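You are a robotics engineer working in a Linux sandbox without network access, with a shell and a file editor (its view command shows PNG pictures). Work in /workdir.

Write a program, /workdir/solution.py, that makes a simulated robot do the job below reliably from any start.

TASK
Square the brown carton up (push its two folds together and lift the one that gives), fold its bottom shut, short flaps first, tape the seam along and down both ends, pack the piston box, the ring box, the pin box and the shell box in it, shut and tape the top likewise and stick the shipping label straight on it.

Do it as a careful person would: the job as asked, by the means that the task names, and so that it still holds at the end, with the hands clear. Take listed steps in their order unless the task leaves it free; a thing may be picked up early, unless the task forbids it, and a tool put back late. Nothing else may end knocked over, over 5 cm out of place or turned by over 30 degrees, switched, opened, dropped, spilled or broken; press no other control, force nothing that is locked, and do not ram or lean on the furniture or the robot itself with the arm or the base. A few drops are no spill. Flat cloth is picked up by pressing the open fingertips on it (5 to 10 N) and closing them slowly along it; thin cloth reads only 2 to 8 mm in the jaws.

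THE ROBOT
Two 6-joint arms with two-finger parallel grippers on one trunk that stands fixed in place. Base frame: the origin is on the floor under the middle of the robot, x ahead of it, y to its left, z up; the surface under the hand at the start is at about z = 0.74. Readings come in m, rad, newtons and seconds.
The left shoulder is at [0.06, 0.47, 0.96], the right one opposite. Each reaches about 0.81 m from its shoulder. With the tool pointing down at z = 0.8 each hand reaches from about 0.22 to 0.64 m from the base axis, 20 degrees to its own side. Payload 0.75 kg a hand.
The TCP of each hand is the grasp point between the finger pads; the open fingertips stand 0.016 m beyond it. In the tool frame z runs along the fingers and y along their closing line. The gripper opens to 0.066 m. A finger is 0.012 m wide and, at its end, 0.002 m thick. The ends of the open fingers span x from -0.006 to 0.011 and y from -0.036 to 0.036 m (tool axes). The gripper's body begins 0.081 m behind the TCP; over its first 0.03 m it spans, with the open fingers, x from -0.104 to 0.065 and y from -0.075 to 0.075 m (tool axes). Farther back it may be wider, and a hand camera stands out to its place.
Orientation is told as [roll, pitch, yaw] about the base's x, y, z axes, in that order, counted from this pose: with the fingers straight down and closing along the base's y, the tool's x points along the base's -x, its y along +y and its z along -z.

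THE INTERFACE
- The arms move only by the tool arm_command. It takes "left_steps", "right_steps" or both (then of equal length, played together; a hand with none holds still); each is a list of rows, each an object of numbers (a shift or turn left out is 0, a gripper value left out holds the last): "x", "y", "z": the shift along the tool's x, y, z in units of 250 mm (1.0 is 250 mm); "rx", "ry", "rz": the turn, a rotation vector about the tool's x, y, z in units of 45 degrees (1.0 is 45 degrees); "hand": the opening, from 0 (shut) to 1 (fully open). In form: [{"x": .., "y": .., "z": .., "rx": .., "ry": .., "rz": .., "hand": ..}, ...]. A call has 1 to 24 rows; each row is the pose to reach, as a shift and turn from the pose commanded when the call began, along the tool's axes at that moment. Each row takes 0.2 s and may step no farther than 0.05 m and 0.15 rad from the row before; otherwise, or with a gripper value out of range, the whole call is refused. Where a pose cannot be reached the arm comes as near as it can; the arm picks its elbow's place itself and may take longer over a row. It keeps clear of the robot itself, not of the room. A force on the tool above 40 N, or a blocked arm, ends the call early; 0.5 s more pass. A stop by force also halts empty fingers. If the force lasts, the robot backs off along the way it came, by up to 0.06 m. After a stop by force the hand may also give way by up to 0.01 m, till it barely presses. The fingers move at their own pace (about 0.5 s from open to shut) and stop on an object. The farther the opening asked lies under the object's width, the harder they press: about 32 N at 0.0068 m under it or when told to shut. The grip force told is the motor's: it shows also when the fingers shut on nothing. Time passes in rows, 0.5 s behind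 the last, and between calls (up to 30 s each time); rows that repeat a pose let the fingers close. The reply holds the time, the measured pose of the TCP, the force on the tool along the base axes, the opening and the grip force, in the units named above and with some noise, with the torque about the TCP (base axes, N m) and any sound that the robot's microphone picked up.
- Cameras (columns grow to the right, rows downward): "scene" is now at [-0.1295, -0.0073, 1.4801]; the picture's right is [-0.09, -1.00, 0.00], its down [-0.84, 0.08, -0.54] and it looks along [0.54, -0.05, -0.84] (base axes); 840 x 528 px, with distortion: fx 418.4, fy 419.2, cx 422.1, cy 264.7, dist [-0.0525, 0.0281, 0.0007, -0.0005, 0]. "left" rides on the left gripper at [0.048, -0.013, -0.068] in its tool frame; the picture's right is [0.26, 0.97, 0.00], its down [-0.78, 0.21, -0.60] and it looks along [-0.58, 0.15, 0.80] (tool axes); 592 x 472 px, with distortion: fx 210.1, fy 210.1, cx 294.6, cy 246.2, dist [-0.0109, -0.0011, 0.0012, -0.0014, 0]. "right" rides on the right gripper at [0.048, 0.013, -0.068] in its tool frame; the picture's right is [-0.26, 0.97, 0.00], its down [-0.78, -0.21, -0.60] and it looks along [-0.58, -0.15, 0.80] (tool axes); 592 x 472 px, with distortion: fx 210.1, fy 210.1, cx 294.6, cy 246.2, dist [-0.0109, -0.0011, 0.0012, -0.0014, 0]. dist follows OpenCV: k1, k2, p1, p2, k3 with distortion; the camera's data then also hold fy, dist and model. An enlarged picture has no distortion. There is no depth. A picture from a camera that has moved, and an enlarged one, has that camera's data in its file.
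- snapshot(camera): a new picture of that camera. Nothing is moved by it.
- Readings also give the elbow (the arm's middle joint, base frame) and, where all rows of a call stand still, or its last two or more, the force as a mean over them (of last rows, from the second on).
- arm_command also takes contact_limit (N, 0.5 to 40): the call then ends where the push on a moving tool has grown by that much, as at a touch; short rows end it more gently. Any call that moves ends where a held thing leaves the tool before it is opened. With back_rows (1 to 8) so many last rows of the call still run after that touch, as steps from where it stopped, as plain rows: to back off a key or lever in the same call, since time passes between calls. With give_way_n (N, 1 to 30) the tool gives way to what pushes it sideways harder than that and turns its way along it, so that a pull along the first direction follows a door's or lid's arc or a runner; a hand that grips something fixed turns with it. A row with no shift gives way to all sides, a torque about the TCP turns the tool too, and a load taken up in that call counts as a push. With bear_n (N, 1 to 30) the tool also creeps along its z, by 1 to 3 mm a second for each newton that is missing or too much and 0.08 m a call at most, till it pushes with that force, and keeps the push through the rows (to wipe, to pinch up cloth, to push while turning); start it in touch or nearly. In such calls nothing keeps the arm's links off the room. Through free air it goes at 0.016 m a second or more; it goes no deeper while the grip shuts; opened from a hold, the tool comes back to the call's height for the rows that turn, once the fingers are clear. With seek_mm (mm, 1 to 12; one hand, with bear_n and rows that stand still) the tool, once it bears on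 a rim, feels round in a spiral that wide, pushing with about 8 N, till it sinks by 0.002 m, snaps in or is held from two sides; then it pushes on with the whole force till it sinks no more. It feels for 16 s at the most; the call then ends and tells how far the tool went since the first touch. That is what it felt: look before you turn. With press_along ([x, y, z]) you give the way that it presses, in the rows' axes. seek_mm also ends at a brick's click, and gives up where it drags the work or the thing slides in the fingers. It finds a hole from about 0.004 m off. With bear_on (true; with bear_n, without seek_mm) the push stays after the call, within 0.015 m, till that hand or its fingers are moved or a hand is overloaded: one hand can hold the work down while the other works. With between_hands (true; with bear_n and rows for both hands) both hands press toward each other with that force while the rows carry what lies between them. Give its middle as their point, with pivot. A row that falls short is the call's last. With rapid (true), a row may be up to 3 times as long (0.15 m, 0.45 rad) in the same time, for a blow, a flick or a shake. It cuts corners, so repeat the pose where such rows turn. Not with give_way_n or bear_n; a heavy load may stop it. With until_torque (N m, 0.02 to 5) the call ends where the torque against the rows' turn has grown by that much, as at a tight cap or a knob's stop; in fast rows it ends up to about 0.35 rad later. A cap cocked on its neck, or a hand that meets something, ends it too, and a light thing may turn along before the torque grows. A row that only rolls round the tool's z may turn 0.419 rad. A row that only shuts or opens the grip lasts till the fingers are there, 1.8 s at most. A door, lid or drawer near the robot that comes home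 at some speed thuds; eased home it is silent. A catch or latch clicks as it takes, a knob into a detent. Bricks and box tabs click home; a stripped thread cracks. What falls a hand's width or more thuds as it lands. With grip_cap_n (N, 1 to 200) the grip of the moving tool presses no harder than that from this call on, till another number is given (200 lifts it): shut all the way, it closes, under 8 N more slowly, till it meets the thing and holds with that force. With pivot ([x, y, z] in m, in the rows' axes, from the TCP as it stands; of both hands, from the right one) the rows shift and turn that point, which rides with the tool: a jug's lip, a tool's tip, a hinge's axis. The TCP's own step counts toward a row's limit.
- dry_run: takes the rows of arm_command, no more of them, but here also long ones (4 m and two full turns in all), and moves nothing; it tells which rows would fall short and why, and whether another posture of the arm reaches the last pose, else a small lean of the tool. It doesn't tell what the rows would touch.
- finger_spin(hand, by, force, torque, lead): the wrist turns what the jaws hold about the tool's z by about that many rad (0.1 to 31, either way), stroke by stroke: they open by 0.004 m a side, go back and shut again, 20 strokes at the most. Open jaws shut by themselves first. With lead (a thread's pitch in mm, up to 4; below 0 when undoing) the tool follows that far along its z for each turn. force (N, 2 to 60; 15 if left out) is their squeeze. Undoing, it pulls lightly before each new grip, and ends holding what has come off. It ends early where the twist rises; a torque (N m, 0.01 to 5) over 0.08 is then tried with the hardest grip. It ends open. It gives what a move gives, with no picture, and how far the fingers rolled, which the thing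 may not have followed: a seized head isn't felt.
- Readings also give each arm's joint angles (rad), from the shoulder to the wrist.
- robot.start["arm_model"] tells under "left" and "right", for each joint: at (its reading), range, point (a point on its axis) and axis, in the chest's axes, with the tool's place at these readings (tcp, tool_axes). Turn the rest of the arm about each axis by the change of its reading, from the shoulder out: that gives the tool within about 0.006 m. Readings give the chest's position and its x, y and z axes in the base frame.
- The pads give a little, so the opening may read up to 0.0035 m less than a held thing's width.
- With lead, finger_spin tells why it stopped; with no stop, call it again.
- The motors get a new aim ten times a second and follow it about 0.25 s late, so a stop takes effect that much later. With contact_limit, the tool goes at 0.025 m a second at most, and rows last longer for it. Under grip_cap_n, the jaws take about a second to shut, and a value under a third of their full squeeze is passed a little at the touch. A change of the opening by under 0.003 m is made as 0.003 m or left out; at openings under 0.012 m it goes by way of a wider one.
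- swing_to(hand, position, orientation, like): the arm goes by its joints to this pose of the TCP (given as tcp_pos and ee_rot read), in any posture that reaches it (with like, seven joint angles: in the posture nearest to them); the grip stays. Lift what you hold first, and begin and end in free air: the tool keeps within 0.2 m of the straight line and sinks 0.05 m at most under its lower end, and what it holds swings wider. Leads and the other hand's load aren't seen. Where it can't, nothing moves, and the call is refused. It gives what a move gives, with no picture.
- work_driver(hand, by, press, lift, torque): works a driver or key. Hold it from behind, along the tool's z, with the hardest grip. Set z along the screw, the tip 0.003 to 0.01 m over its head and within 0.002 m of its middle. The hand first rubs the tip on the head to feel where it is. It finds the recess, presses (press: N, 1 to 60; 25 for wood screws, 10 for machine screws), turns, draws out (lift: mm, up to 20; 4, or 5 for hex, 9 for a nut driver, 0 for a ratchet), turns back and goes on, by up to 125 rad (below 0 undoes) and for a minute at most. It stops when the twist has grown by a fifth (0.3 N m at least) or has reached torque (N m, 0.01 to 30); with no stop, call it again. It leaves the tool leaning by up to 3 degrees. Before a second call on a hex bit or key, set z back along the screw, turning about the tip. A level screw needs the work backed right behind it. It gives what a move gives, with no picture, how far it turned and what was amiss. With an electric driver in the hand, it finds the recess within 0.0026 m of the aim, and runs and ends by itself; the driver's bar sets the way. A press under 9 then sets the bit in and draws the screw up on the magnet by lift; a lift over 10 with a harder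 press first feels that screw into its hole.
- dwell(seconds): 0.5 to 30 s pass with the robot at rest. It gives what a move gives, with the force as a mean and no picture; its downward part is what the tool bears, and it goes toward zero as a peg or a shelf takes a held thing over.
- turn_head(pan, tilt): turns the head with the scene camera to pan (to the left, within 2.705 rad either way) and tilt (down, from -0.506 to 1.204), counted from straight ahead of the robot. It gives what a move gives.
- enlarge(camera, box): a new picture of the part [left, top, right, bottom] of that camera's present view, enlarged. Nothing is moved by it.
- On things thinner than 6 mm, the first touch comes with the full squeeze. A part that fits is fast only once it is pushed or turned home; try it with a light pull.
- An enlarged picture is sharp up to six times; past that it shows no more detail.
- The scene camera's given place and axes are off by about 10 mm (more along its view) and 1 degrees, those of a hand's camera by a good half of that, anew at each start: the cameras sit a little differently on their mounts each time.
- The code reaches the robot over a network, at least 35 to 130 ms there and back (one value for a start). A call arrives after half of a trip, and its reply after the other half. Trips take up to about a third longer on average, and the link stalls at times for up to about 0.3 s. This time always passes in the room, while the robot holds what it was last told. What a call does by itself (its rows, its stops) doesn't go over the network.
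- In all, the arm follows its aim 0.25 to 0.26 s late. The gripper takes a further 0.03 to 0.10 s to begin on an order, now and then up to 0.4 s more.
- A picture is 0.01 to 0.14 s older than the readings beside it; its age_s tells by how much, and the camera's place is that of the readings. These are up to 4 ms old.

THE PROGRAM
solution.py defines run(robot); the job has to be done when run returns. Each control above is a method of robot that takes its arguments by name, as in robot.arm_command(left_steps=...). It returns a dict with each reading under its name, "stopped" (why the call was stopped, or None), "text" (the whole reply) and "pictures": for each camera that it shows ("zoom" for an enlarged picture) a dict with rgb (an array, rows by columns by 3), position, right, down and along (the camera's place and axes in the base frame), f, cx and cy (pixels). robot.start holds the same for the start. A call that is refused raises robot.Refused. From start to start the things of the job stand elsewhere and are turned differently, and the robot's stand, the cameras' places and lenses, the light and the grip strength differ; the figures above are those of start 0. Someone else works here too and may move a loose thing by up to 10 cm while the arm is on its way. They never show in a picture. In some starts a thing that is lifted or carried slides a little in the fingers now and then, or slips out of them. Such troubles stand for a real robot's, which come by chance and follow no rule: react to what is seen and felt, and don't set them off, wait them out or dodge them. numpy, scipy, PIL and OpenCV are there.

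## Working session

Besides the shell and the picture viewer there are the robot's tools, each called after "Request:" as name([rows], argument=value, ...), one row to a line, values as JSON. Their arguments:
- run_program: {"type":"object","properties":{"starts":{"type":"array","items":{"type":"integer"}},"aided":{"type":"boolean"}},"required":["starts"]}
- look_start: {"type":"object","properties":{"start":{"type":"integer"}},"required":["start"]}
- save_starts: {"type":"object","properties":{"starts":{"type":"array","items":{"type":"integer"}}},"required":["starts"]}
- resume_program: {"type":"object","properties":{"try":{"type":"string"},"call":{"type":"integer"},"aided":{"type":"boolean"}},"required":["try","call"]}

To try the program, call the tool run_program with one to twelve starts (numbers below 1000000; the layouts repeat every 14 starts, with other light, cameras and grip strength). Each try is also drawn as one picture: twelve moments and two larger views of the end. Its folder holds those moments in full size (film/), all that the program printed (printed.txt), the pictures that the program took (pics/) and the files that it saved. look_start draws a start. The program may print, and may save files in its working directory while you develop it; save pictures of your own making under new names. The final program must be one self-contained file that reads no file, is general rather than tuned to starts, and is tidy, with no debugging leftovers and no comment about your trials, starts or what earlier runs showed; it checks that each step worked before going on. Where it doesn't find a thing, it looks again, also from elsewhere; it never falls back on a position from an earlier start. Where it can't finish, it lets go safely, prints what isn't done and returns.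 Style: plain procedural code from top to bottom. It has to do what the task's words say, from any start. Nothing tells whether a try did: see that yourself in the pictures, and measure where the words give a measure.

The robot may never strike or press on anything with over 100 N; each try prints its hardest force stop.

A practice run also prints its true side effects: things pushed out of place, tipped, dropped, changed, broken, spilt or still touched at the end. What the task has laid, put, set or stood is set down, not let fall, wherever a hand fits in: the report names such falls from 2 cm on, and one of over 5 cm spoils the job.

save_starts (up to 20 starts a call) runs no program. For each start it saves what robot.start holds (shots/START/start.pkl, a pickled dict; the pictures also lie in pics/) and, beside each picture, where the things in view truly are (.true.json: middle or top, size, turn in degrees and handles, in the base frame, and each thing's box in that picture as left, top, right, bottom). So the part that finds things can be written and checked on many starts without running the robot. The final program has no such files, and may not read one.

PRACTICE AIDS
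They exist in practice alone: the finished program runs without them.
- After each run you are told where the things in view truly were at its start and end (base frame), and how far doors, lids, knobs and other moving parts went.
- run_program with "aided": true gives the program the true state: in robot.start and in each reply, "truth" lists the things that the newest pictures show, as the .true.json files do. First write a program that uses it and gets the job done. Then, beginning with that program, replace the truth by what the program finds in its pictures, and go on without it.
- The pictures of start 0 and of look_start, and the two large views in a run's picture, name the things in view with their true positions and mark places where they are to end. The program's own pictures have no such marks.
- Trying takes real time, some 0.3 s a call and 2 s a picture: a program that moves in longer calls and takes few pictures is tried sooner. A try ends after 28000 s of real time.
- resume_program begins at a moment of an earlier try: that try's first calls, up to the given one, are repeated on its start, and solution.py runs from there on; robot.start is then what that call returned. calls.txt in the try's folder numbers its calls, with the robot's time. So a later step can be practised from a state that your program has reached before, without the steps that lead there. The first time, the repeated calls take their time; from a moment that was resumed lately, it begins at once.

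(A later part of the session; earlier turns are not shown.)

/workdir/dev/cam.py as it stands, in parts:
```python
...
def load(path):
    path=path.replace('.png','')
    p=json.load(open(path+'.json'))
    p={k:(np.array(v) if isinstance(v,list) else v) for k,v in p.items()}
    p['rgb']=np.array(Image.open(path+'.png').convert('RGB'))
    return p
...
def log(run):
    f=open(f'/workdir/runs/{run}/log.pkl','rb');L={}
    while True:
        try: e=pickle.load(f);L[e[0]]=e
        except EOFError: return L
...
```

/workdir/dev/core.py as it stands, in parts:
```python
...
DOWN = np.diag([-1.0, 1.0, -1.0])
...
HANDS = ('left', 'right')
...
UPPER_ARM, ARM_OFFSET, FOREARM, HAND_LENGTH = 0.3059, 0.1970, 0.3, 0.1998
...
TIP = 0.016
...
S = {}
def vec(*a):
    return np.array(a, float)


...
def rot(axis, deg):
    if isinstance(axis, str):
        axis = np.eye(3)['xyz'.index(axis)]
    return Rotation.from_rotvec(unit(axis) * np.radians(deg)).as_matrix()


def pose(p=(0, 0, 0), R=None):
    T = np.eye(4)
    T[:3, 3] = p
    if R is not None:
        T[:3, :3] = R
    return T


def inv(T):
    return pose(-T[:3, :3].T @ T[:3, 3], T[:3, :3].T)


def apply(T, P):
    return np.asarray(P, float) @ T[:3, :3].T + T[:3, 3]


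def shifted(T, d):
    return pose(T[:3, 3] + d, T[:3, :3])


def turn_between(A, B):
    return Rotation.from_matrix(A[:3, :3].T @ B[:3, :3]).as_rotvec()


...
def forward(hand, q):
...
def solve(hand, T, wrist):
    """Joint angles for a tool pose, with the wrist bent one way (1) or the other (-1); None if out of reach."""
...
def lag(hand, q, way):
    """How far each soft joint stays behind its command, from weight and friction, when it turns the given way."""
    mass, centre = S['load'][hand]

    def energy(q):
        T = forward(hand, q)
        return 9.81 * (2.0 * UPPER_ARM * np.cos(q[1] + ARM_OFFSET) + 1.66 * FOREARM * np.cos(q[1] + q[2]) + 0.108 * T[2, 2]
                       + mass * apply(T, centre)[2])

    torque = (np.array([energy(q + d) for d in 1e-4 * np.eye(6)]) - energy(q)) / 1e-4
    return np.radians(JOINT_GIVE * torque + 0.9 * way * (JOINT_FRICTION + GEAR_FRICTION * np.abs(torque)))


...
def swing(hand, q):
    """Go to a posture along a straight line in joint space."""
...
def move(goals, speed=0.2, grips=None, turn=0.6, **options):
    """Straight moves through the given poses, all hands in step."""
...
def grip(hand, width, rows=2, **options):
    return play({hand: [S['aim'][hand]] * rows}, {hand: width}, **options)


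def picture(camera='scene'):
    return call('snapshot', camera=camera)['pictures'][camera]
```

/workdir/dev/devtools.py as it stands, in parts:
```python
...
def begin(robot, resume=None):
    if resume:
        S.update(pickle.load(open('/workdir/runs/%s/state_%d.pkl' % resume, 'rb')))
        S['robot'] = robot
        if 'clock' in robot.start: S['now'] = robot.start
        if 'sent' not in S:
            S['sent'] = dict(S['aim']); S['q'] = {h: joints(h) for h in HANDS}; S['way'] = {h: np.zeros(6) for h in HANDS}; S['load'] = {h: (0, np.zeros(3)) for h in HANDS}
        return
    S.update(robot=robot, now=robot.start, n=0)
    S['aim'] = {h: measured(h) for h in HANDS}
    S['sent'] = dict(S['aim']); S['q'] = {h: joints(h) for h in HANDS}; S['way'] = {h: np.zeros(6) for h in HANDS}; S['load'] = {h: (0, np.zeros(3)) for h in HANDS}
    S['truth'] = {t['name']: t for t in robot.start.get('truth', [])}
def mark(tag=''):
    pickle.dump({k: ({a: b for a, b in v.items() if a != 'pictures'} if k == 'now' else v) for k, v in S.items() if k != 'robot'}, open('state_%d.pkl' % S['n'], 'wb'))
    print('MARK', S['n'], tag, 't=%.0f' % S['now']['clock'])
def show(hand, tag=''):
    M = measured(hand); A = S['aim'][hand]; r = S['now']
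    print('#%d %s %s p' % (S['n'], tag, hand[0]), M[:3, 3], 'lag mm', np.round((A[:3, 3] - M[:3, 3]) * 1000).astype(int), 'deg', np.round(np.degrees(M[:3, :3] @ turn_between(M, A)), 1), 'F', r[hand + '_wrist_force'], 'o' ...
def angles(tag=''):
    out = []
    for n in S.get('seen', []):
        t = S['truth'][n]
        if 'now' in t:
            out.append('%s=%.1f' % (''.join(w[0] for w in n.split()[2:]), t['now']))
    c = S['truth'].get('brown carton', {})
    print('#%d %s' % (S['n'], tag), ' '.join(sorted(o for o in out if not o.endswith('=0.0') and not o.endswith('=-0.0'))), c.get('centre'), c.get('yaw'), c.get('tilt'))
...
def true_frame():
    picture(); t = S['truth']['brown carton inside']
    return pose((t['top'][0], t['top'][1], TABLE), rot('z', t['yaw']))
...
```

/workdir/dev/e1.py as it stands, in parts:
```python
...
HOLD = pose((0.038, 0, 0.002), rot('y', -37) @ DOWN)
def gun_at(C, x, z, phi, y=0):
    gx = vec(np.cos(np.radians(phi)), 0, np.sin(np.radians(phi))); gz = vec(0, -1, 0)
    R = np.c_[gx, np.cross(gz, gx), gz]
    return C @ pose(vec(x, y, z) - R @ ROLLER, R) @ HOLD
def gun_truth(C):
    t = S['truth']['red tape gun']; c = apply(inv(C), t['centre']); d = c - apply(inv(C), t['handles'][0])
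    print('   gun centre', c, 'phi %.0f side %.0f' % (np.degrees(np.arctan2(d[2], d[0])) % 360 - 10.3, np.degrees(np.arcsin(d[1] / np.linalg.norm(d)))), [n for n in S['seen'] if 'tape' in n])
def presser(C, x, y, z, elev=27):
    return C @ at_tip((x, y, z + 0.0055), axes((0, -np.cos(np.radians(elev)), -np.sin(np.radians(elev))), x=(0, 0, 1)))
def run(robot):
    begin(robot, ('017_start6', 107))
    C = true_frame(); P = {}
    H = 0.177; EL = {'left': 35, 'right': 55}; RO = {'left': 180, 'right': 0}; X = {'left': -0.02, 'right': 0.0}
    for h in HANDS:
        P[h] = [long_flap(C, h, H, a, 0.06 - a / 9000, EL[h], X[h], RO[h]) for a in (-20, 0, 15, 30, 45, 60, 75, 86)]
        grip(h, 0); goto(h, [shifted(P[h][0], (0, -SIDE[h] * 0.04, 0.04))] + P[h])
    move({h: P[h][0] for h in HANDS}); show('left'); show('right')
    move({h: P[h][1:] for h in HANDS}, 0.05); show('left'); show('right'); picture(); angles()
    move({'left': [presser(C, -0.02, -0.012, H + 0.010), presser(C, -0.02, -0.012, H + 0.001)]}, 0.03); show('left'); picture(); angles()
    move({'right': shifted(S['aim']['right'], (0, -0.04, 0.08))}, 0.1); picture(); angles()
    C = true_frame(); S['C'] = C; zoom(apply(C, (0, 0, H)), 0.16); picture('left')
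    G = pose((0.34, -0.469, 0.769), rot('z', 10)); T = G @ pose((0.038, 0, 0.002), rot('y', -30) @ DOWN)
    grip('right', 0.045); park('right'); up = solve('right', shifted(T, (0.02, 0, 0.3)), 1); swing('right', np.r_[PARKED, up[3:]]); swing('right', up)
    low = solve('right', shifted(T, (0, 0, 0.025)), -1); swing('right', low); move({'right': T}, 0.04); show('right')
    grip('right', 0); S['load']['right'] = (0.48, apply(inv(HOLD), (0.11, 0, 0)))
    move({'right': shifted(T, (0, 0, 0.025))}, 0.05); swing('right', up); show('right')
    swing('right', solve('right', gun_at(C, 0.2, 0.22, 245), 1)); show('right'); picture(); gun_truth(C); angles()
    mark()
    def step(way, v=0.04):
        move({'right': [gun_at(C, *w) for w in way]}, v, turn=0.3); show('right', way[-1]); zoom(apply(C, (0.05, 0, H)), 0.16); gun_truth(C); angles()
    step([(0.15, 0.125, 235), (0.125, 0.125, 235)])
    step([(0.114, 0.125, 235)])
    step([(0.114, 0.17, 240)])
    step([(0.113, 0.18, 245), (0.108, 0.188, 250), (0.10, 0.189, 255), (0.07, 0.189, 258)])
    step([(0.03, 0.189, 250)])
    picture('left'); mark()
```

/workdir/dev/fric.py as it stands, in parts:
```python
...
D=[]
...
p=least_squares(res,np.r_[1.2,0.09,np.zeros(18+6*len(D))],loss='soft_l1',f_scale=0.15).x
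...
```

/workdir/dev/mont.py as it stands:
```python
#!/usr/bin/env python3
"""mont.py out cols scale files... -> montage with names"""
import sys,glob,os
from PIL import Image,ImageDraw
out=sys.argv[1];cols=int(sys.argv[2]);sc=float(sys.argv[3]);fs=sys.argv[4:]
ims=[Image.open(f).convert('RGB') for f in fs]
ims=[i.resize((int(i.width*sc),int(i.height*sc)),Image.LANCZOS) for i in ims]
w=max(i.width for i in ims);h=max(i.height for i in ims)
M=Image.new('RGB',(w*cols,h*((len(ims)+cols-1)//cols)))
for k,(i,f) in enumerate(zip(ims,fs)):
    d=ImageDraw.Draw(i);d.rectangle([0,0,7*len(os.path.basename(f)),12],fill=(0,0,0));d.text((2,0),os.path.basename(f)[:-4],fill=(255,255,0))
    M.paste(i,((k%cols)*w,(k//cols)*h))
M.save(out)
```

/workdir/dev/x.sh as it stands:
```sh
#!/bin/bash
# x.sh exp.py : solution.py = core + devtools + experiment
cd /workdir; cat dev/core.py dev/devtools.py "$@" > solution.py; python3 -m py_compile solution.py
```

Request:
resume_program(try="017_start6", call=107, aided=true)

```text
start 6: the program ran to its end; ended at 181 s after 41 calls; force stops 1, the hardest at 47 N; side effects: pk carton back bottom is still touched; pk carton front bottom is still touched; picture: runs/019_start6/film.png
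truly, at the start (base frame, m): brown carton middle [0.415, 0.035, 0.742], turned -90.0 degrees; piston box middle [0.56, 0.275, 0.766], turned -33.0 degrees; brown carton inside top [0.37, 0.035, 0.818], turned -90.0 degrees; ring box middle [0.335, 0.339, 0.75], turned -177.0 degrees; pin box middle [0.611, 0.187, 0.752], turned -18.0 degrees; shell box middle [0.448, 0.37, 0.754], turned -120.0 degrees; shipping label middle [0.615, -0.31, 0.815], turned -90.0 degrees; brown carton back bottom flap middle [0.326, -0.115, 0.751], turned to 0.0 degrees (shut 90.0, open 0.0); brown carton back wall middle [0.415, -0.115, 0.751], turned to 178.0 degrees (shut 90.0, open 0.0); brown carton front bottom flap middle [0.326, 0.035, 0.742], turned to 0.0 degrees (shut 90.0, open 0.0); brown carton left bottom flap middle [0.33, 0.065, 0.748], turned to 0.0 degrees (shut 90.0, open 0.0); brown carton left wall middle [0.415, 0.065, 0.748], turned to 2.0 degrees (shut 90.0, open 0.0); brown carton back top flap middle [0.504, -0.115, 0.751], turned to 0.0 degrees (shut 90.0, open 0.0); brown carton front top flap middle [0.504, 0.035, 0.742], turned to 0.0 degrees (shut 90.0, open 0.0); brown carton left top flap middle [0.5, 0.065, 0.748], turned to 0.0 degrees (shut 90.0, open 0.0); label feeder middle [0.641, -0.31, 0.777], turned -90.0 degrees
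truly, at the end (base frame, m): brown carton middle [0.299, -0.071, 0.866], turned -45.0 degrees; piston box middle [0.56, 0.275, 0.766], turned -33.0 degrees; brown carton inside top [0.353, -0.017, 0.911], turned -45.0 degrees; ring box middle [0.335, 0.339, 0.75], turned -177.0 degrees; pin box middle [0.611, 0.187, 0.752], turned -18.0 degrees; shell box middle [0.448, 0.37, 0.754], turned -120.0 degrees; shipping label middle [0.615, -0.31, 0.815], turned -90.0 degrees; brown carton back bottom flap middle [0.385, 0.007, 0.927], turned to 75.6 degrees (shut 90.0, open 0.0); brown carton front bottom flap middle [0.325, -0.045, 0.926], turned to 76.0 degrees (shut 90.0, open 0.0); brown carton left bottom flap middle [0.305, 0.029, 0.908], turned to 97.5 degrees (shut 90.0, open 0.0); brown carton right bottom flap middle [0.405, -0.066, 0.908], turned to 97.2 degrees (shut 90.0, open 0.0); brown carton back wall middle [0.411, 0.033, 0.866], turned to 92.6 degrees (shut 90.0, open 0.0); brown carton left wall middle [0.279, 0.056, 0.866], turned to 87.4 degrees (shut 90.0, open 0.0); brown carton right wall middle [0.431, -0.094, 0.866], turned to 87.4 degrees (shut 90.0, open 0.0); brown carton back top flap middle [0.412, 0.034, 0.778], turned to -0.5 degrees (shut 90.0, open 0.0); brown carton left top flap middle [0.279, 0.056, 0.781], turned to -0.0 degrees (shut 90.0, open 0.0)
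truly, parts that move: brown carton back bottom flap turns from 90 (shut) to 0 (open) degrees: 0 at the start, 0 to 78.3 on the way, 75.6 at the end; brown carton back wall turns from 90 (shut) to 0 (open) degrees: 178 at the start, 90.1 to 178 on the way, 92.6 at the end; brown carton front bottom flap turns from 90 (shut) to 0 (open) degrees: 0 at the start, -1.4 to 78.9 on the way, 76 at the end; brown carton left bottom flap turns from 90 (shut) to 0 (open) degrees: 0 at the start, 0 to 169.6 on the way, 97.5 at the end; brown carton left wall turns from 90 (shut) to 0 (open) degrees: 2 at the start, 2 to 89.9 on the way, 87.4 at the end; brown carton back top flap turns from 90 (shut) to 0 (open) degrees: 0 at the start, -0.7 to 0.7 on the way, -0.5 at the end; brown carton front top flap turns from 90 (shut) to 0 (open) degrees: 0 at the start, 0 to 4.8 on the way, 4.8 at the end; brown carton left top flap turns from 90 (shut) to 0 (open) degrees: 0 at the start, 0 to 0 on the way, -0 at the end
1.5  1.   0. ] F [0.5, 1.7, 9.2] o 0.0 21.8
#117  bbf=68.6 btf=0.5 bw=92.7 fbf=70.5 ftf=1.5 lbf=104.4 lw=87.3 rbf=104.7 rw=87.3 [0.302, -0.067, 0.866] -45.0 90
#118  l p [0.343 0.003 0.939] lag mm [-3  0 -9] deg [ 1.   0.2 -0.3] F [0.8, 2.4, 6.5] o 0.0 20.5
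#119  bbf=77.5 btf=-0.7 bw=92.7 fbf=78.3 ftf=3.9 lbf=103.5 lw=87.3 rbf=103.2 rw=87.3 [0.3, -0.069, 0.866] -45.0 90
#121  bbf=78.0 btf=-0.7 bw=92.6 fbf=78.6 lbf=98.2 lw=87.4 rbf=97.4 rw=87.4 [0.299, -0.071, 0.866] -45.0 90
  #130 arm_command STOPPED: row 4 (right hand): the force on the tool passed its limit at 47 N (the reading
#130  r p [ 0.396 -0.463  0.805] lag mm [0 0 0] deg [0. 0. 0.] F [-2.4, 0.6, 1.9] o 0.0455 0.9
#133  r p [ 0.398 -0.461  1.075] lag mm [ 0 -2 -4] deg [ 0.2  0.6 -0.2] F [0.4, 1.0, -2.0] o 0.0 22.1
#136  r p [ 0.571 -0.24   1.131] lag mm [ 2  1 -6] deg [-0.1  0.5 -0.1] F [-6.5, -1.7, -2.3] o 0.0 22.1
   gun centre [ 0.351 -0.238  0.029] phi -10 side 61 []
#137  bbf=76.5 btf=-0.5 bw=92.6 fbf=77.0 lbf=97.6 lw=87.4 rbf=97.2 rw=87.4 [0.299, -0.071, 0.866] -45.0 90
MARK 137  t=168
#138 (0.125, 0.125, 235) r p [ 0.54  -0.205  1.014] lag mm [-1  0 -7] deg [-0.2  0.6  0.1] F [6.8, 1.0, 0.2] o 0.0 21.8
   gun centre [ 0.351 -0.238  0.029] phi -10 side 61 []
#139  bbf=76.1 btf=-0.5 bw=92.6 fbf=76.6 lbf=97.6 lw=87.4 rbf=97.2 rw=87.4 [0.299, -0.071, 0.866] -45.0 90
#140 (0.114, 0.125, 235) r p [ 0.533 -0.197  1.013] lag mm [-1  0 -6] deg [-0.2  0.5  0.1] F [6.7, 1.5, -0.2] o 0.0 21.8
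   gun centre [ 0.351 -0.238  0.029] phi -10 side 61 []
#141  bbf=76.0 btf=-0.5 bw=92.6 fbf=76.5 lbf=97.6 lw=87.4 rbf=97.2 rw=87.4 [0.299, -0.071, 0.866] -45.0 90
#142 (0.114, 0.17, 240) r p [ 0.522 -0.189  1.071] lag mm [ 0  0 -7] deg [-0.6  0.7  0.2] F [-0.4, -0.5, -2.8] o 0.0 21.5
   gun centre [ 0.351 -0.238  0.029] phi -10 side 61 []
#143  bbf=75.9 btf=-0.5 bw=92.6 fbf=76.4 lbf=97.6 lw=87.4 rbf=97.2 rw=87.4 [0.299, -0.071, 0.866] -45.0 90
#144 (0.07, 0.189, 258) r p [ 0.452 -0.119  1.121] lag mm [ 2  0 -7] deg [-0.6  0.6  0. ] F [5.4, 3.2, 2.2] o 0.0 21.8
   gun centre [ 0.351 -0.238  0.029] phi -10 side 61 []
#145  bbf=75.6 btf=-0.5 bw=92.6 fbf=76.1 lbf=97.5 lw=87.4 rbf=97.2 rw=87.4 [0.299, -0.071, 0.866] -45.0 90
#146 (0.03, 0.189, 250) r p [ 0.441 -0.108  1.108] lag mm [ 2  0 -5] deg [-0.4  0.8  0.2] F [1.0, 1.3, 2.1] o 0.0 22.2
   gun centre [ 0.351 -0.238  0.029] phi -10 side 61 []
#147  bbf=75.6 btf=-0.5 bw=92.6 fbf=76.1 lbf=97.5 lw=87.4 rbf=97.2 rw=87.4 [0.299, -0.071, 0.866] -45.0 90
MARK 148  t=181
```

```bash
cd /workdir; head -8 runs/019_start6/printed.txt | cut -c1-170; cd runs/019_start6/pics; ls *.png | tr '\n' ' '; /workdir/dev/mont.py /workdir/m1.png 3 0.7 $(ls *.png | sed -n '4,9p') && echo ok
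```

```text
#115  l p [0.42  0.082 0.984] lag mm [ 2  0 -2] deg [0.1 0.1 0.3] F [-7.2, 3.5, -0.8] o 0.0 20.1
#115  r p [ 0.27  -0.091  0.986] lag mm [0 0 0] deg [-0.   0.   0.4] F [-0.9, -4.8, -1.2] o 0.0 22.0
#116  l p [0.364 0.026 0.948] lag mm [  1   2 -10] deg [0.8 0.2 0.2] F [1.0, 0.6, 6.1] o 0.0 20.1
#116  r p [ 0.328 -0.034  0.956] lag mm [ -1  -3 -14] deg [-1.5  1.   0. ] F [0.5, 1.7, 9.2] o 0.0 21.8
#117  bbf=68.6 btf=0.5 bw=92.7 fbf=70.5 ftf=1.5 lbf=104.4 lw=87.3 rbf=104.7 rw=87.3 [0.302, -0.067, 0.866] -45.0 90
#118  l p [0.343 0.003 0.939] lag mm [-3  0 -9] deg [ 1.   0.2 -0.3] F [0.8, 2.4, 6.5] o 0.0 20.5
#119  bbf=77.5 btf=-0.7 bw=92.7 fbf=78.3 ftf=3.9 lbf=103.5 lw=87.3 rbf=103.2 rw=87.3 [0.3, -0.069, 0.866] -45.0 90
#121  bbf=78.0 btf=-0.7 bw=92.6 fbf=78.6 lbf=98.2 lw=87.4 rbf=97.4 rw=87.4 [0.299, -0.071, 0.866] -45.0 90
135_scene.png 136_scene.png 146_scene.png 148_scene.png 150_scene.png 151_scene.png 152_zoom.png 153_left.png 168_scene.png 170_zoom.png 172_zoom.png 174_zoom.png 177_zoom.png 179_zoom.png 180_left.png ok
```

View /workdir/m1.png

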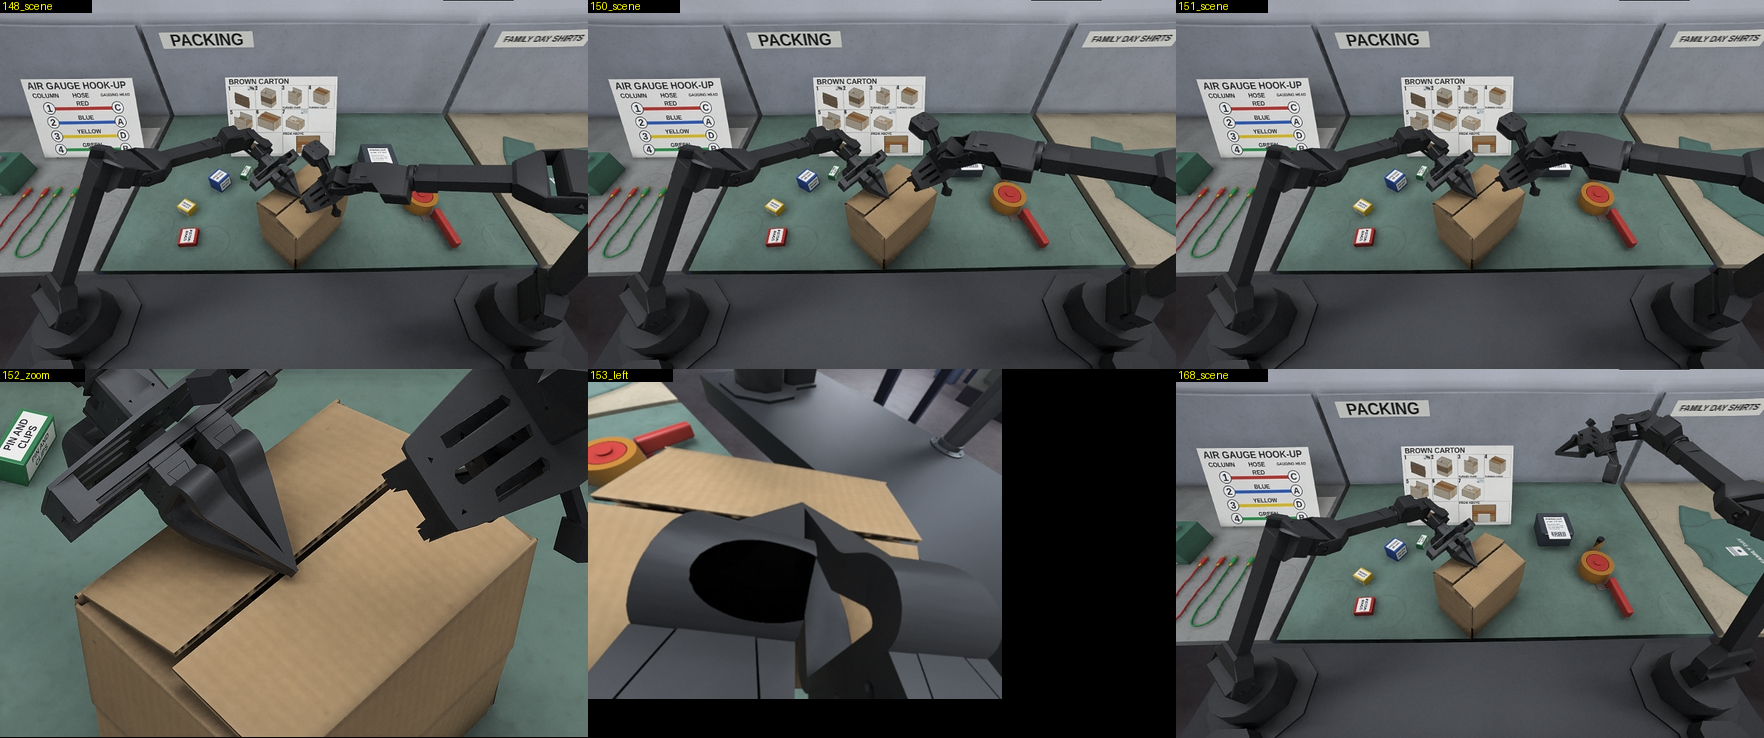

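```bash
cd /workdir; python3 - <<'E'
import sys; sys.path.insert(0,'dev')
from cam import *
np.set_printoptions(precision=3,suppress=True,linewidth=200)
L=log('019_start6')
for n in range(126,131):
    r=L[n][3]; print(n,L[n][1],r['right_tcp_pos'],np.degrees(r['right_ee_rot']),np.degrees(np.delete(r['right_joint angles'],2)),r['right_wrist_force'],r['right_wrist_torque'])
print(L[130][3]['text'][:600]); print(L[130][2])
L=log('010_start6')
for n in sorted(L)[:10]:
    r=L[n][3]
    if 'clock' in r: print(n,L[n][1],r['right_tcp_pos'],np.degrees(r['right_ee_rot']),np.degrees(np.delete(r['right_joint angles'],2)),r['right_wrist_force'])
E
```

```text
126 swing_to [0.4635, -0.3543, 1.2752] [ 19.481 -64.63  -10.772] [ 20.111 -19.882  91.673 -12.777  43.086  22.173] [-0.4, 0.5, -3.3] [0.01, -0.03, 0.01]
127 swing_to [0.4215, -0.3164, 1.2333] [ -7.105 -50.993  37.013] [ 19.882 -19.996  91.272   7.391  57.811 -14.725] [0.9, 1.1, -0.8] [-0.01, -0.1, -0.02]
128 swing_to [0.3981, -0.461, 1.0707] [  0.115 -29.794  10.313] [ -2.12  -22.403 115.394   7.277  57.983 -14.725] [3.9, 0.8, 1.8] [-0.03, 0.02, 0.02]
129 swing_to [0.3866, -0.4646, 0.8056] [  0.    -32.028   8.995] [ -2.807   7.907 147.995 -40.107  -9.626  29.622] [3.6, -1.0, 10.1] [0.13, 0.03, -0.16]
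130 arm_command [0.3964, -0.463, 0.8053] [  0.516 -35.523   7.907] [ -2.807   9.626 148.224 -28.018 -14.324  18.507] [-2.4, 0.6, 1.9] [0.16, 0.1, 0.03]
clock: 159.3
left_tcp_pos: [0.3414, 0.0014, 0.9384]
left_ee_rot: [-0.03, 1.117, 0.747]
left_wrist_force: [-1.1, 2.0, 3.0]
left_wrist_torque: [0.05, -0.04, 0.06]
left_opening: 0.0
left_grasp_force: 20.2
left_joint angles: [0.696, 0.777, 0.0, 1.155, 1.114, 1.496, 1.19]
left_elbow: [0.2539, 0.308, 1.1319]
right_tcp_pos: [0.3964, -0.463, 0.8053]
right_ee_rot: [0.009, -0.62, 0.138]
right_wrist_force: [-2.4, 0.6, 1.9]
right_wrist_torque: [0.16, 0.1, 0.03]
right_opening: 0.0455
right_grasp_force: 0.9
right_joint angles: [-0.049, 0.168, 0.0, 2.587, -0.489, -0.25, 0.323]
right_elbow: [0.1689, -0.475, 1
{'right_steps': [{'x': 0.011880997721899433, 'y': -0.0012610352422828264, 'z': 0.021522521797984417, 'rx': 0.00190223962798394, 'ry': -0.001085452546100495, 'rz': 0.0006401402679020036}, {'x': 0.024135713830684136, 'y': -0.001740218847247732, 'z': 0.043061751423542294, 'rx': 0.0025297932388989412, 'ry': -0.0014384421870513658, 'rz': 0.0005773914210047544}, {'x': 0.03403368547760488, 'y': -0.00266523998201329, 'z': 0.06492260292278873, 'rx': 0.003367859035275796, 'ry': -0.003256739956743081, 'rz': 0.00033458602453201064}, {'x': 0.041839729928668135, 'y': -0.003998722023412782, 'z': 0.08717858432652159, 'rx': 0.0043990384673108195, 'ry': -0.006407313862136072, 'rz': -6.829002405766191e-05}]}
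1 turn_head [0.3517, -0.041, 0.982] [-0.688  0.401  0.172] [55.806 35.294 52.712  0.    92.876 55.577] [1.5, 2.7, 0.9]
2 swing_to [0.3763, -0.4615, 0.8829] [  0.573 -28.304  10.084] [ -2.521  -9.912 143.583  19.595  19.882 -29.679] [4.7, 0.3, -1.5]
3 arm_command [0.3754, -0.4626, 0.8834] [  0.286 -28.591   9.683] [ -2.521 -10.428 143.984  18.621  19.423 -28.419] [4.3, -0.4, -1.4]
4 arm_command [0.3789, -0.4648, 0.8119] [ -0.172 -30.309  10.313] [  -3.094    5.329  148.396  116.425    7.277 -128.285] [-0.1, 0.4, 0.3]
6 arm_command [0.3765, -0.4624, 0.7714] [ -0.115 -29.622  10.313] [  -2.578   15.298  148.683  154.011   14.324 -165.929] [-1.0, 0.0, 1.9]
10 arm_command [0.3769, -0.463, 0.7713] [ -0.401 -29.679  10.714] [  -2.578   15.413  148.683  154.928   14.496 -167.189] [-0.5, 0.9, 3.0]
```

```bash
cd /workdir; python3 - <<'E'
s=open('dev/core.py').read()
s=s.replace("""    mass, centre = S['load'][hand]

    def energy(q):
        T = forward(hand, q)
        return 9.81 * (2.0 * UPPER_ARM * np.cos(q[1] + ARM_OFFSET) + 1.66 * FOREARM * np.cos(q[1] + q[2]) + 0.108 * T[2, 2]
                       + mass * apply(T, centre)[2])
""","""    def energy(q):
        T = forward(hand, q)
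        own = 2.0 * UPPER_ARM * np.cos(q[1] + ARM_OFFSET) + 1.66 * FOREARM * np.cos(q[1] + q[2]) + 0.108 * T[2, 2]
        return 9.81 * own - sum(force @ apply(T, point) for force, point in S['load'][hand])
""")
open('dev/core.py','w').write(s)
s=open('dev/devtools.py').read()
s=s.replace("{h: (0, np.zeros(3)) for h in HANDS}","{h: [] for h in HANDS}")
open('dev/devtools.py','w').write(s)
s=open('dev/e1.py').read()
a=s.index("def run"); b=s.index("    def step")
s=s[:a]+"""def run(robot):
    begin(robot, ('019_start6', 137)); S['load'] = {'left': [(vec(0, 0, 9), vec(0, 0, TIP))], 'right': []}
    C = true_frame(); H = 0.177
    move({'left': [presser(C, -0.02, -0.022, H + 0.012), presser(C, -0.02, -0.022, H + 0.002)]}, 0.03); show('left'); picture(); angles()
    up = solve('right', pose((0.397, -0.462, 1.07), rot('z', 10) @ rot('y', -30) @ DOWN), 1); grip('right', 0.066); swing('right', up); picture(); print(S['truth']['red tape gun'])
    t = S['truth']['red tape gun']; G = pose(t['handles'][0], rot('z', t['yaw'])); T = G @ pose((0.038, 0, 0.002), rot('y', -30) @ DOWN)
    low = solve('right', shifted(T, (0, 0, 0.025)), -1); swing('right', low); picture('right'); move({'right': T}, 0.04); show('right'); picture('right')
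    grip('right', 0); S['load']['right'] = [(vec(0, 0, -4.7), apply(inv(HOLD), (0.11, 0, 0)))]
    move({'right': shifted(T, (0, 0, 0.025))}, 0.05); swing('right', up); show('right')
    C = true_frame(); S['C'] = C
    swing('right', solve('right', gun_at(C, 0.2, 0.22, 245), 1)); show('right'); picture(); gun_truth(C); angles()
    mark()
"""+s[b:]
open('dev/e1.py','w').write(s)
E
dev/x.sh dev/e1.py; dev/mock.py | grep -v "gun centre"
```

```text
{'name': 'red tape gun', 'centre': [0.433, -0.432, 0.769], 'size': [0.307, 0.125, 0.058], 'yaw': 5.0, 'tilt': 0, 'foot_top_z': [0.74, 0.798], 'handles': [[0.342, -0.458, 0.769]]}
mock ok, calls 18
```

Request:
resume_program(try="019_start6", call=137, aided=true)

```text
start 6: the program crashed; ended at 182 s after 15 calls; force stops 1, the hardest at 44 N; side effects: pk gun was pushed out of place; pk gun is still touched; pk carton back bottom is still touched; pk carton front bottom is still touched; picture: runs/020_start6/film.png
truly, at the start (base frame, m): brown carton middle [0.415, 0.035, 0.742], turned -90.0 degrees; piston box middle [0.56, 0.275, 0.766], turned -33.0 degrees; brown carton inside top [0.37, 0.035, 0.818], turned -90.0 degrees; ring box middle [0.335, 0.339, 0.75], turned -177.0 degrees; pin box middle [0.611, 0.187, 0.752], turned -18.0 degrees; shell box middle [0.448, 0.37, 0.754], turned -120.0 degrees; shipping label middle [0.615, -0.31, 0.815], turned -90.0 degrees; brown carton back bottom flap middle [0.326, -0.115, 0.751], turned to 0.0 degrees (shut 90.0, open 0.0); brown carton back wall middle [0.415, -0.115, 0.751], turned to 178.0 degrees (shut 90.0, open 0.0); brown carton front bottom flap middle [0.326, 0.035, 0.742], turned to 0.0 degrees (shut 90.0, open 0.0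); brown carton left bottom flap middle [0.33, 0.065, 0.748], turned to 0.0 degrees (shut 90.0, open 0.0); brown carton left wall middle [0.415, 0.065, 0.748], turned to 2.0 degrees (shut 90.0, open 0.0); brown carton back top flap middle [0.504, -0.115, 0.751], turned to 0.0 degrees (shut 90.0, open 0.0); brown carton front top flap middle [0.504, 0.035, 0.742], turned to 0.0 degrees (shut 90.0, open 0.0); brown carton left top flap middle [0.5, 0.065, 0.748], turned to 0.0 degrees (shut 90.0, open 0.0); label feeder middle [0.641, -0.31, 0.777], turned -90.0 degrees
truly, at the end (base frame, m): brown carton middle [0.298, -0.079, 0.866], turned -44.0 degrees; piston box middle [0.56, 0.275, 0.766], turned -33.0 degrees; brown carton inside top [0.351, -0.023, 0.911], turned -44.0 degrees; ring box middle [0.335, 0.339, 0.75], turned -177.0 degrees; pin box middle [0.611, 0.187, 0.752], turned -18.0 degrees; shell box middle [0.448, 0.37, 0.754], turned -120.0 degrees; shipping label middle [0.615, -0.31, 0.815], turned -90.0 degrees; brown carton back bottom flap middle [0.384, 0.001, 0.93], turned to 71.0 degrees (shut 90.0, open 0.0); brown carton front bottom flap middle [0.323, -0.053, 0.929], turned to 71.2 degrees (shut 90.0, open 0.0); brown carton left bottom flap middle [0.303, 0.021, 0.908], turned to 97.5 degrees (shut 90.0, open 0.0); red tape gun middle [0.436, -0.434, 0.785], turned 3.0 degrees; brown carton right bottom flap middle [0.404, -0.073, 0.909], turned to 96.9 degrees (shut 90.0, open 0.0); brown carton left wall middle [0.276, 0.049, 0.866], turned to 87.4 degrees (shut 90.0, open 0.0); brown carton back top flap middle [0.409, 0.027, 0.778], turned to -0.3 degrees (shut 90.0, open 0.0); brown carton left top flap middle [0.277, 0.049, 0.781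], turned to -0.0 degrees (shut 90.0, open 0.0); brown carton front top flap middle [0.299, -0.077, 0.778], turned to 3.0 degrees (shut 90.0, open 0.0)
truly, parts that move: brown carton back bottom flap turns from 90 (shut) to 0 (open) degrees: 0 at the start, 0 to 78.3 on the way, 71 at the end; brown carton back wall turns from 90 (shut) to 0 (open) degrees: 178 at the start, 92.6 to 178 on the way, 92.6 at the end; brown carton front bottom flap turns from 90 (shut) to 0 (open) degrees: 0 at the start, -1.4 to 78.9 on the way, 71.2 at the end; brown carton left bottom flap turns from 90 (shut) to 0 (open) degrees: 0 at the start, 0 to 105.5 on the way, 97.5 at the end; brown carton left wall turns from 90 (shut) to 0 (open) degrees: 2 at the start, 2 to 87.4 on the way, 87.4 at the end; brown carton back top flap turns from 90 (shut) to 0 (open) degrees: 0 at the start, -0.7 to 0.7 on the way, -0.3 at the end; brown carton front top flap turns from 90 (shut) to 0 (open) degrees: 0 at the start, 0 to 3.9 on the way, 3 at the end; brown carton left top flap turns from 90 (shut) to 0 (open) degrees: 0 at the start, 0 to 0 on the way, -0 at the end
#139  l p [ 0.338 -0.008  0.948] lag mm [ -4   0 -16] deg [ 1.6  0.3 -0. ] F [0.9, 1.4, 5.9] o 0.0 19.9
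#140  bbf=70.7 btf=-0.1 bw=92.6 fbf=71.0 lbf=97.5 lw=87.4 rbf=96.9 rw=87.4 [0.298, -0.078, 0.866] -44.0 90
{'name': 'red tape gun', 'centre': [0.433, -0.432, 0.769], 'size': [0.307, 0.125, 0.058], 'yaw': 5.0, 'tilt': 0, 'foot_top_z': [0.74, 0.798], 'handles': [[0.342, -0.458, 0.769]]}
#148  r p [ 0.381 -0.454  0.773] lag mm [-1  0 -2] deg [0.1 0.4 0.1] F [0.6, -0.2, 2.4] o 0.0657 0.0
Traceback (most recent call last):
  File "solution.py", line 353, in run
    move({'right': shifted(T, (0, 0, 0.025))}, 0.05); swing('right', up); show('right')
                                                      ~~~~~^^^^^^^^^^^^^
  File "solution.py", line 172, in swing
    r = call('swing_to', hand=hand, position=T[:3, 3].tolist(), like=np.insert(via, 2, 0.0).tolist(),
  File "solution.py", line 157, in call
    r = getattr(S['robot'], name)(**args)
Refused: it found no way there; nothing moved
```

```bash
cd /workdir; cat > /tmp/a.py <<'E'
import sys; sys.path.insert(0,'/workdir/dev')
exec(open('/workdir/dev/core.py').read())
from cam import log
import pickle
np.set_printoptions(precision=3,suppress=True,linewidth=200)
st=pickle.load(open('/workdir/runs/019_start6/state_137.pkl','rb'))
def M(r,h): return pose(r[h+'_tcp_pos'], Rotation.from_euler('xyz', r[h+'_ee_rot']).as_matrix() @ DOWN)
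T=st['sent']['left']; r=st['now']; print('sent',T[:3,3],'meas',M(r,'left')[:3,3],np.degrees(solve('left',T,1)-solve('left',M(r,'left'),1)),r['left_wrist_force'],r['left_wrist_torque'])
L=log('020_start6'); w=L[139][2]['left_steps'][-1]
T=T@pose(vec(*[w[k] for k in 'xyz'])*.25,Rotation.from_rotvec(vec(*[w['r'+k] for k in 'xyz'])*np.pi/4).as_matrix())
for n in (139,141,142,148):
    r=L[n][3]; print(n,'sent',T[:3,3],'meas',M(r,'left')[:3,3],np.degrees(solve('left',T,1)-solve('left',M(r,'left'),1)),r['left_wrist_force'],r['left_wrist_torque'])
L=log('019_start6')
for n in range(116,138):
    r=L[n][3]
    if 'clock' in r: print(n,L[n][1],r['clock'],r['left_tcp_pos'],r['left_wrist_force'],r['stopped'] and 'STOP')
print(L[130][3]['stopped'])
E
python3 /tmp/a.py
```

```text
sent [0.339 0.001 0.937] meas [0.342 0.001 0.941] [ 0.382 -0.167  0.469 -0.793 -0.466 -0.06 ] [0.3, -0.3, 3.0] [0.0, -0.04, 0.05]
139 sent [ 0.333 -0.009  0.932] meas [ 0.338 -0.008  0.948] [ 0.613  0.68   1.148 -0.886 -1.189 -0.333] [0.9, 1.4, 5.9] [0.05, 0.08, -0.15]
141 sent [ 0.333 -0.009  0.932] meas [ 0.337 -0.009  0.948] [ 0.619  0.72   0.98  -1.037 -1.081 -0.257] [0.4, 2.5, 7.4] [0.06, 0.09, -0.17]
142 sent [ 0.333 -0.009  0.932] meas [ 0.337 -0.009  0.948] [ 0.595  0.708  1.002 -1.043 -1.066 -0.276] [-1.0, 2.9, 6.3] [-0.03, 0.05, -0.09]
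148 sent [ 0.333 -0.009  0.932] meas [ 0.337 -0.009  0.947] [ 0.596  0.594  1.107 -1.145 -1.112 -0.313] [0.3, 2.5, 8.2] [0.01, 0.06, -0.04]
116 arm_command 145.8 [0.3642, 0.0258, 0.9478] [1.0, 0.6, 6.1] None
118 arm_command 148.3 [0.3432, 0.0032, 0.9394] [0.8, 2.4, 6.5] None
120 arm_command 149.9 [0.3417, 0.0021, 0.9387] [1.7, 2.1, 6.6] None
125 arm_command 151.5 [0.3416, 0.002, 0.9386] [1.3, 2.7, 6.8] None
126 swing_to 153.0 [0.3416, 0.0019, 0.9385] [-0.8, 2.0, 6.9] None
127 swing_to 154.3 [0.3415, 0.0019, 0.9384] [0.8, 1.0, 7.4] None
128 swing_to 155.5 [0.3415, 0.0018, 0.9383] [-0.5, 2.6, 6.9] None
129 swing_to 157.7 [0.3414, 0.0016, 0.9381] [0.2, 1.3, 7.0] None
130 arm_command 159.3 [0.3414, 0.0014, 0.9384] [-1.1, 2.0, 3.0] STOP
131 arm_command 160.3 [0.3414, 0.0014, 0.9391] [-1.3, 1.5, 3.4] None
132 arm_command 161.5 [0.3415, 0.0013, 0.9394] [-0.9, 1.4, 2.7] None
133 swing_to 163.6 [0.3415, 0.0012, 0.9399] [-1.3, 1.4, 3.2] None
134 swing_to 165.1 [0.3416, 0.0012, 0.9401] [-1.5, 0.6, 2.7] None
135 swing_to 166.5 [0.3417, 0.0012, 0.9404] [-0.9, 0.6, 1.8] None
136 swing_to 167.9 [0.3418, 0.0011, 0.9406] [0.3, -0.3, 3.0] None
stopped in row 4 (right hand): the force on the tool passed its limit at 47 N (the readings are from after the stop); the commanded pose is now the measured one
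```

```bash
cd /workdir; sed -i '/^L=log(sys.argv\[1\])/,$d' dev/fric.py; cat >> dev/fric.py <<'E'
def jac(h,q):
    T=forward(h,q); return np.array([np.r_[(forward(h,q+d)[:3,3]-T[:3,3]),T[:3,:3]@turn_between(T,forward(h,q+d))]/1e-5 for d in 1e-5*np.eye(6)]).T
m=np.r_[2.0,1.66,0.108]*9.81; i=0
for run in sys.argv[1:]:
    L=log(run); ns=sorted(L)
    for h in HANDS:
        e,dq,lv,J,dm=D[i]; E=np.degrees(e+J@p[20+6*i:26+6*i]); g=lv@m; i+=1
        tau=np.array([jac(h,np.delete(L[a][3][h+'_joint angles'],2)).T@np.r_[L[a][3][h+'_wrist_force'],L[a][3][h+'_wrist_torque']] for a,b in zip(ns,ns[1:]) if L[a][1]=='arm_command' and a>=2])
        out=[]
        for j in range(6):
            A=np.c_[E[:,j],g[:,j]]; c=np.linalg.lstsq(A,tau[:,j],rcond=None)[0]; out.append('j%d K %.2f c %.2f sd %.2f/%.2f'%(j+1,c[0],c[1],np.std(tau[:,j]-A@c),np.std(tau[:,j])))
        print(' | '.join(out))
E
python3 dev/fric.py 018_start6 018_start3 | tail -4
```

```text
j1 K -0.23 c -10166844474.81 sd 0.47/0.47 | j2 K -0.30 c 0.04 sd 0.55/0.61 | j3 K -1.73 c 0.11 sd 0.66/1.14 | j4 K -0.15 c 0.10 sd 0.27/0.27 | j5 K -0.20 c -0.18 sd 0.73/0.74 | j6 K -0.00 c 4140438921.52 sd 0.03/0.03
j1 K -0.24 c 23572160275.23 sd 0.42/0.42 | j2 K -0.27 c 0.02 sd 0.75/0.79 | j3 K -1.78 c 0.11 sd 1.10/1.36 | j4 K -0.06 c 0.06 sd 0.20/0.20 | j5 K -0.86 c 0.21 sd 0.99/1.03 | j6 K -0.02 c -2074229570.80 sd 0.02/0.02
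j1 K -0.20 c -33680749900.99 sd 0.65/0.65 | j2 K -0.32 c 0.03 sd 0.57/0.65 | j3 K -1.11 c 0.08 sd 0.84/1.01 | j4 K -0.18 c 0.02 sd 0.24/0.24 | j5 K -0.48 c 0.06 sd 0.94/0.94 | j6 K -0.02 c -9899238814.56 sd 0.02/0.02
j1 K -0.09 c -1951286921.08 sd 0.40/0.40 | j2 K -0.43 c 0.06 sd 0.50/0.62 | j3 K -1.88 c 0.14 sd 0.55/0.98 | j4 K -0.19 c 0.06 sd 0.22/0.23 | j5 K 0.21 c -0.12 sd 0.62/0.62 | j6 K -0.02 c -972225691.05 sd 0.02/0.02
```

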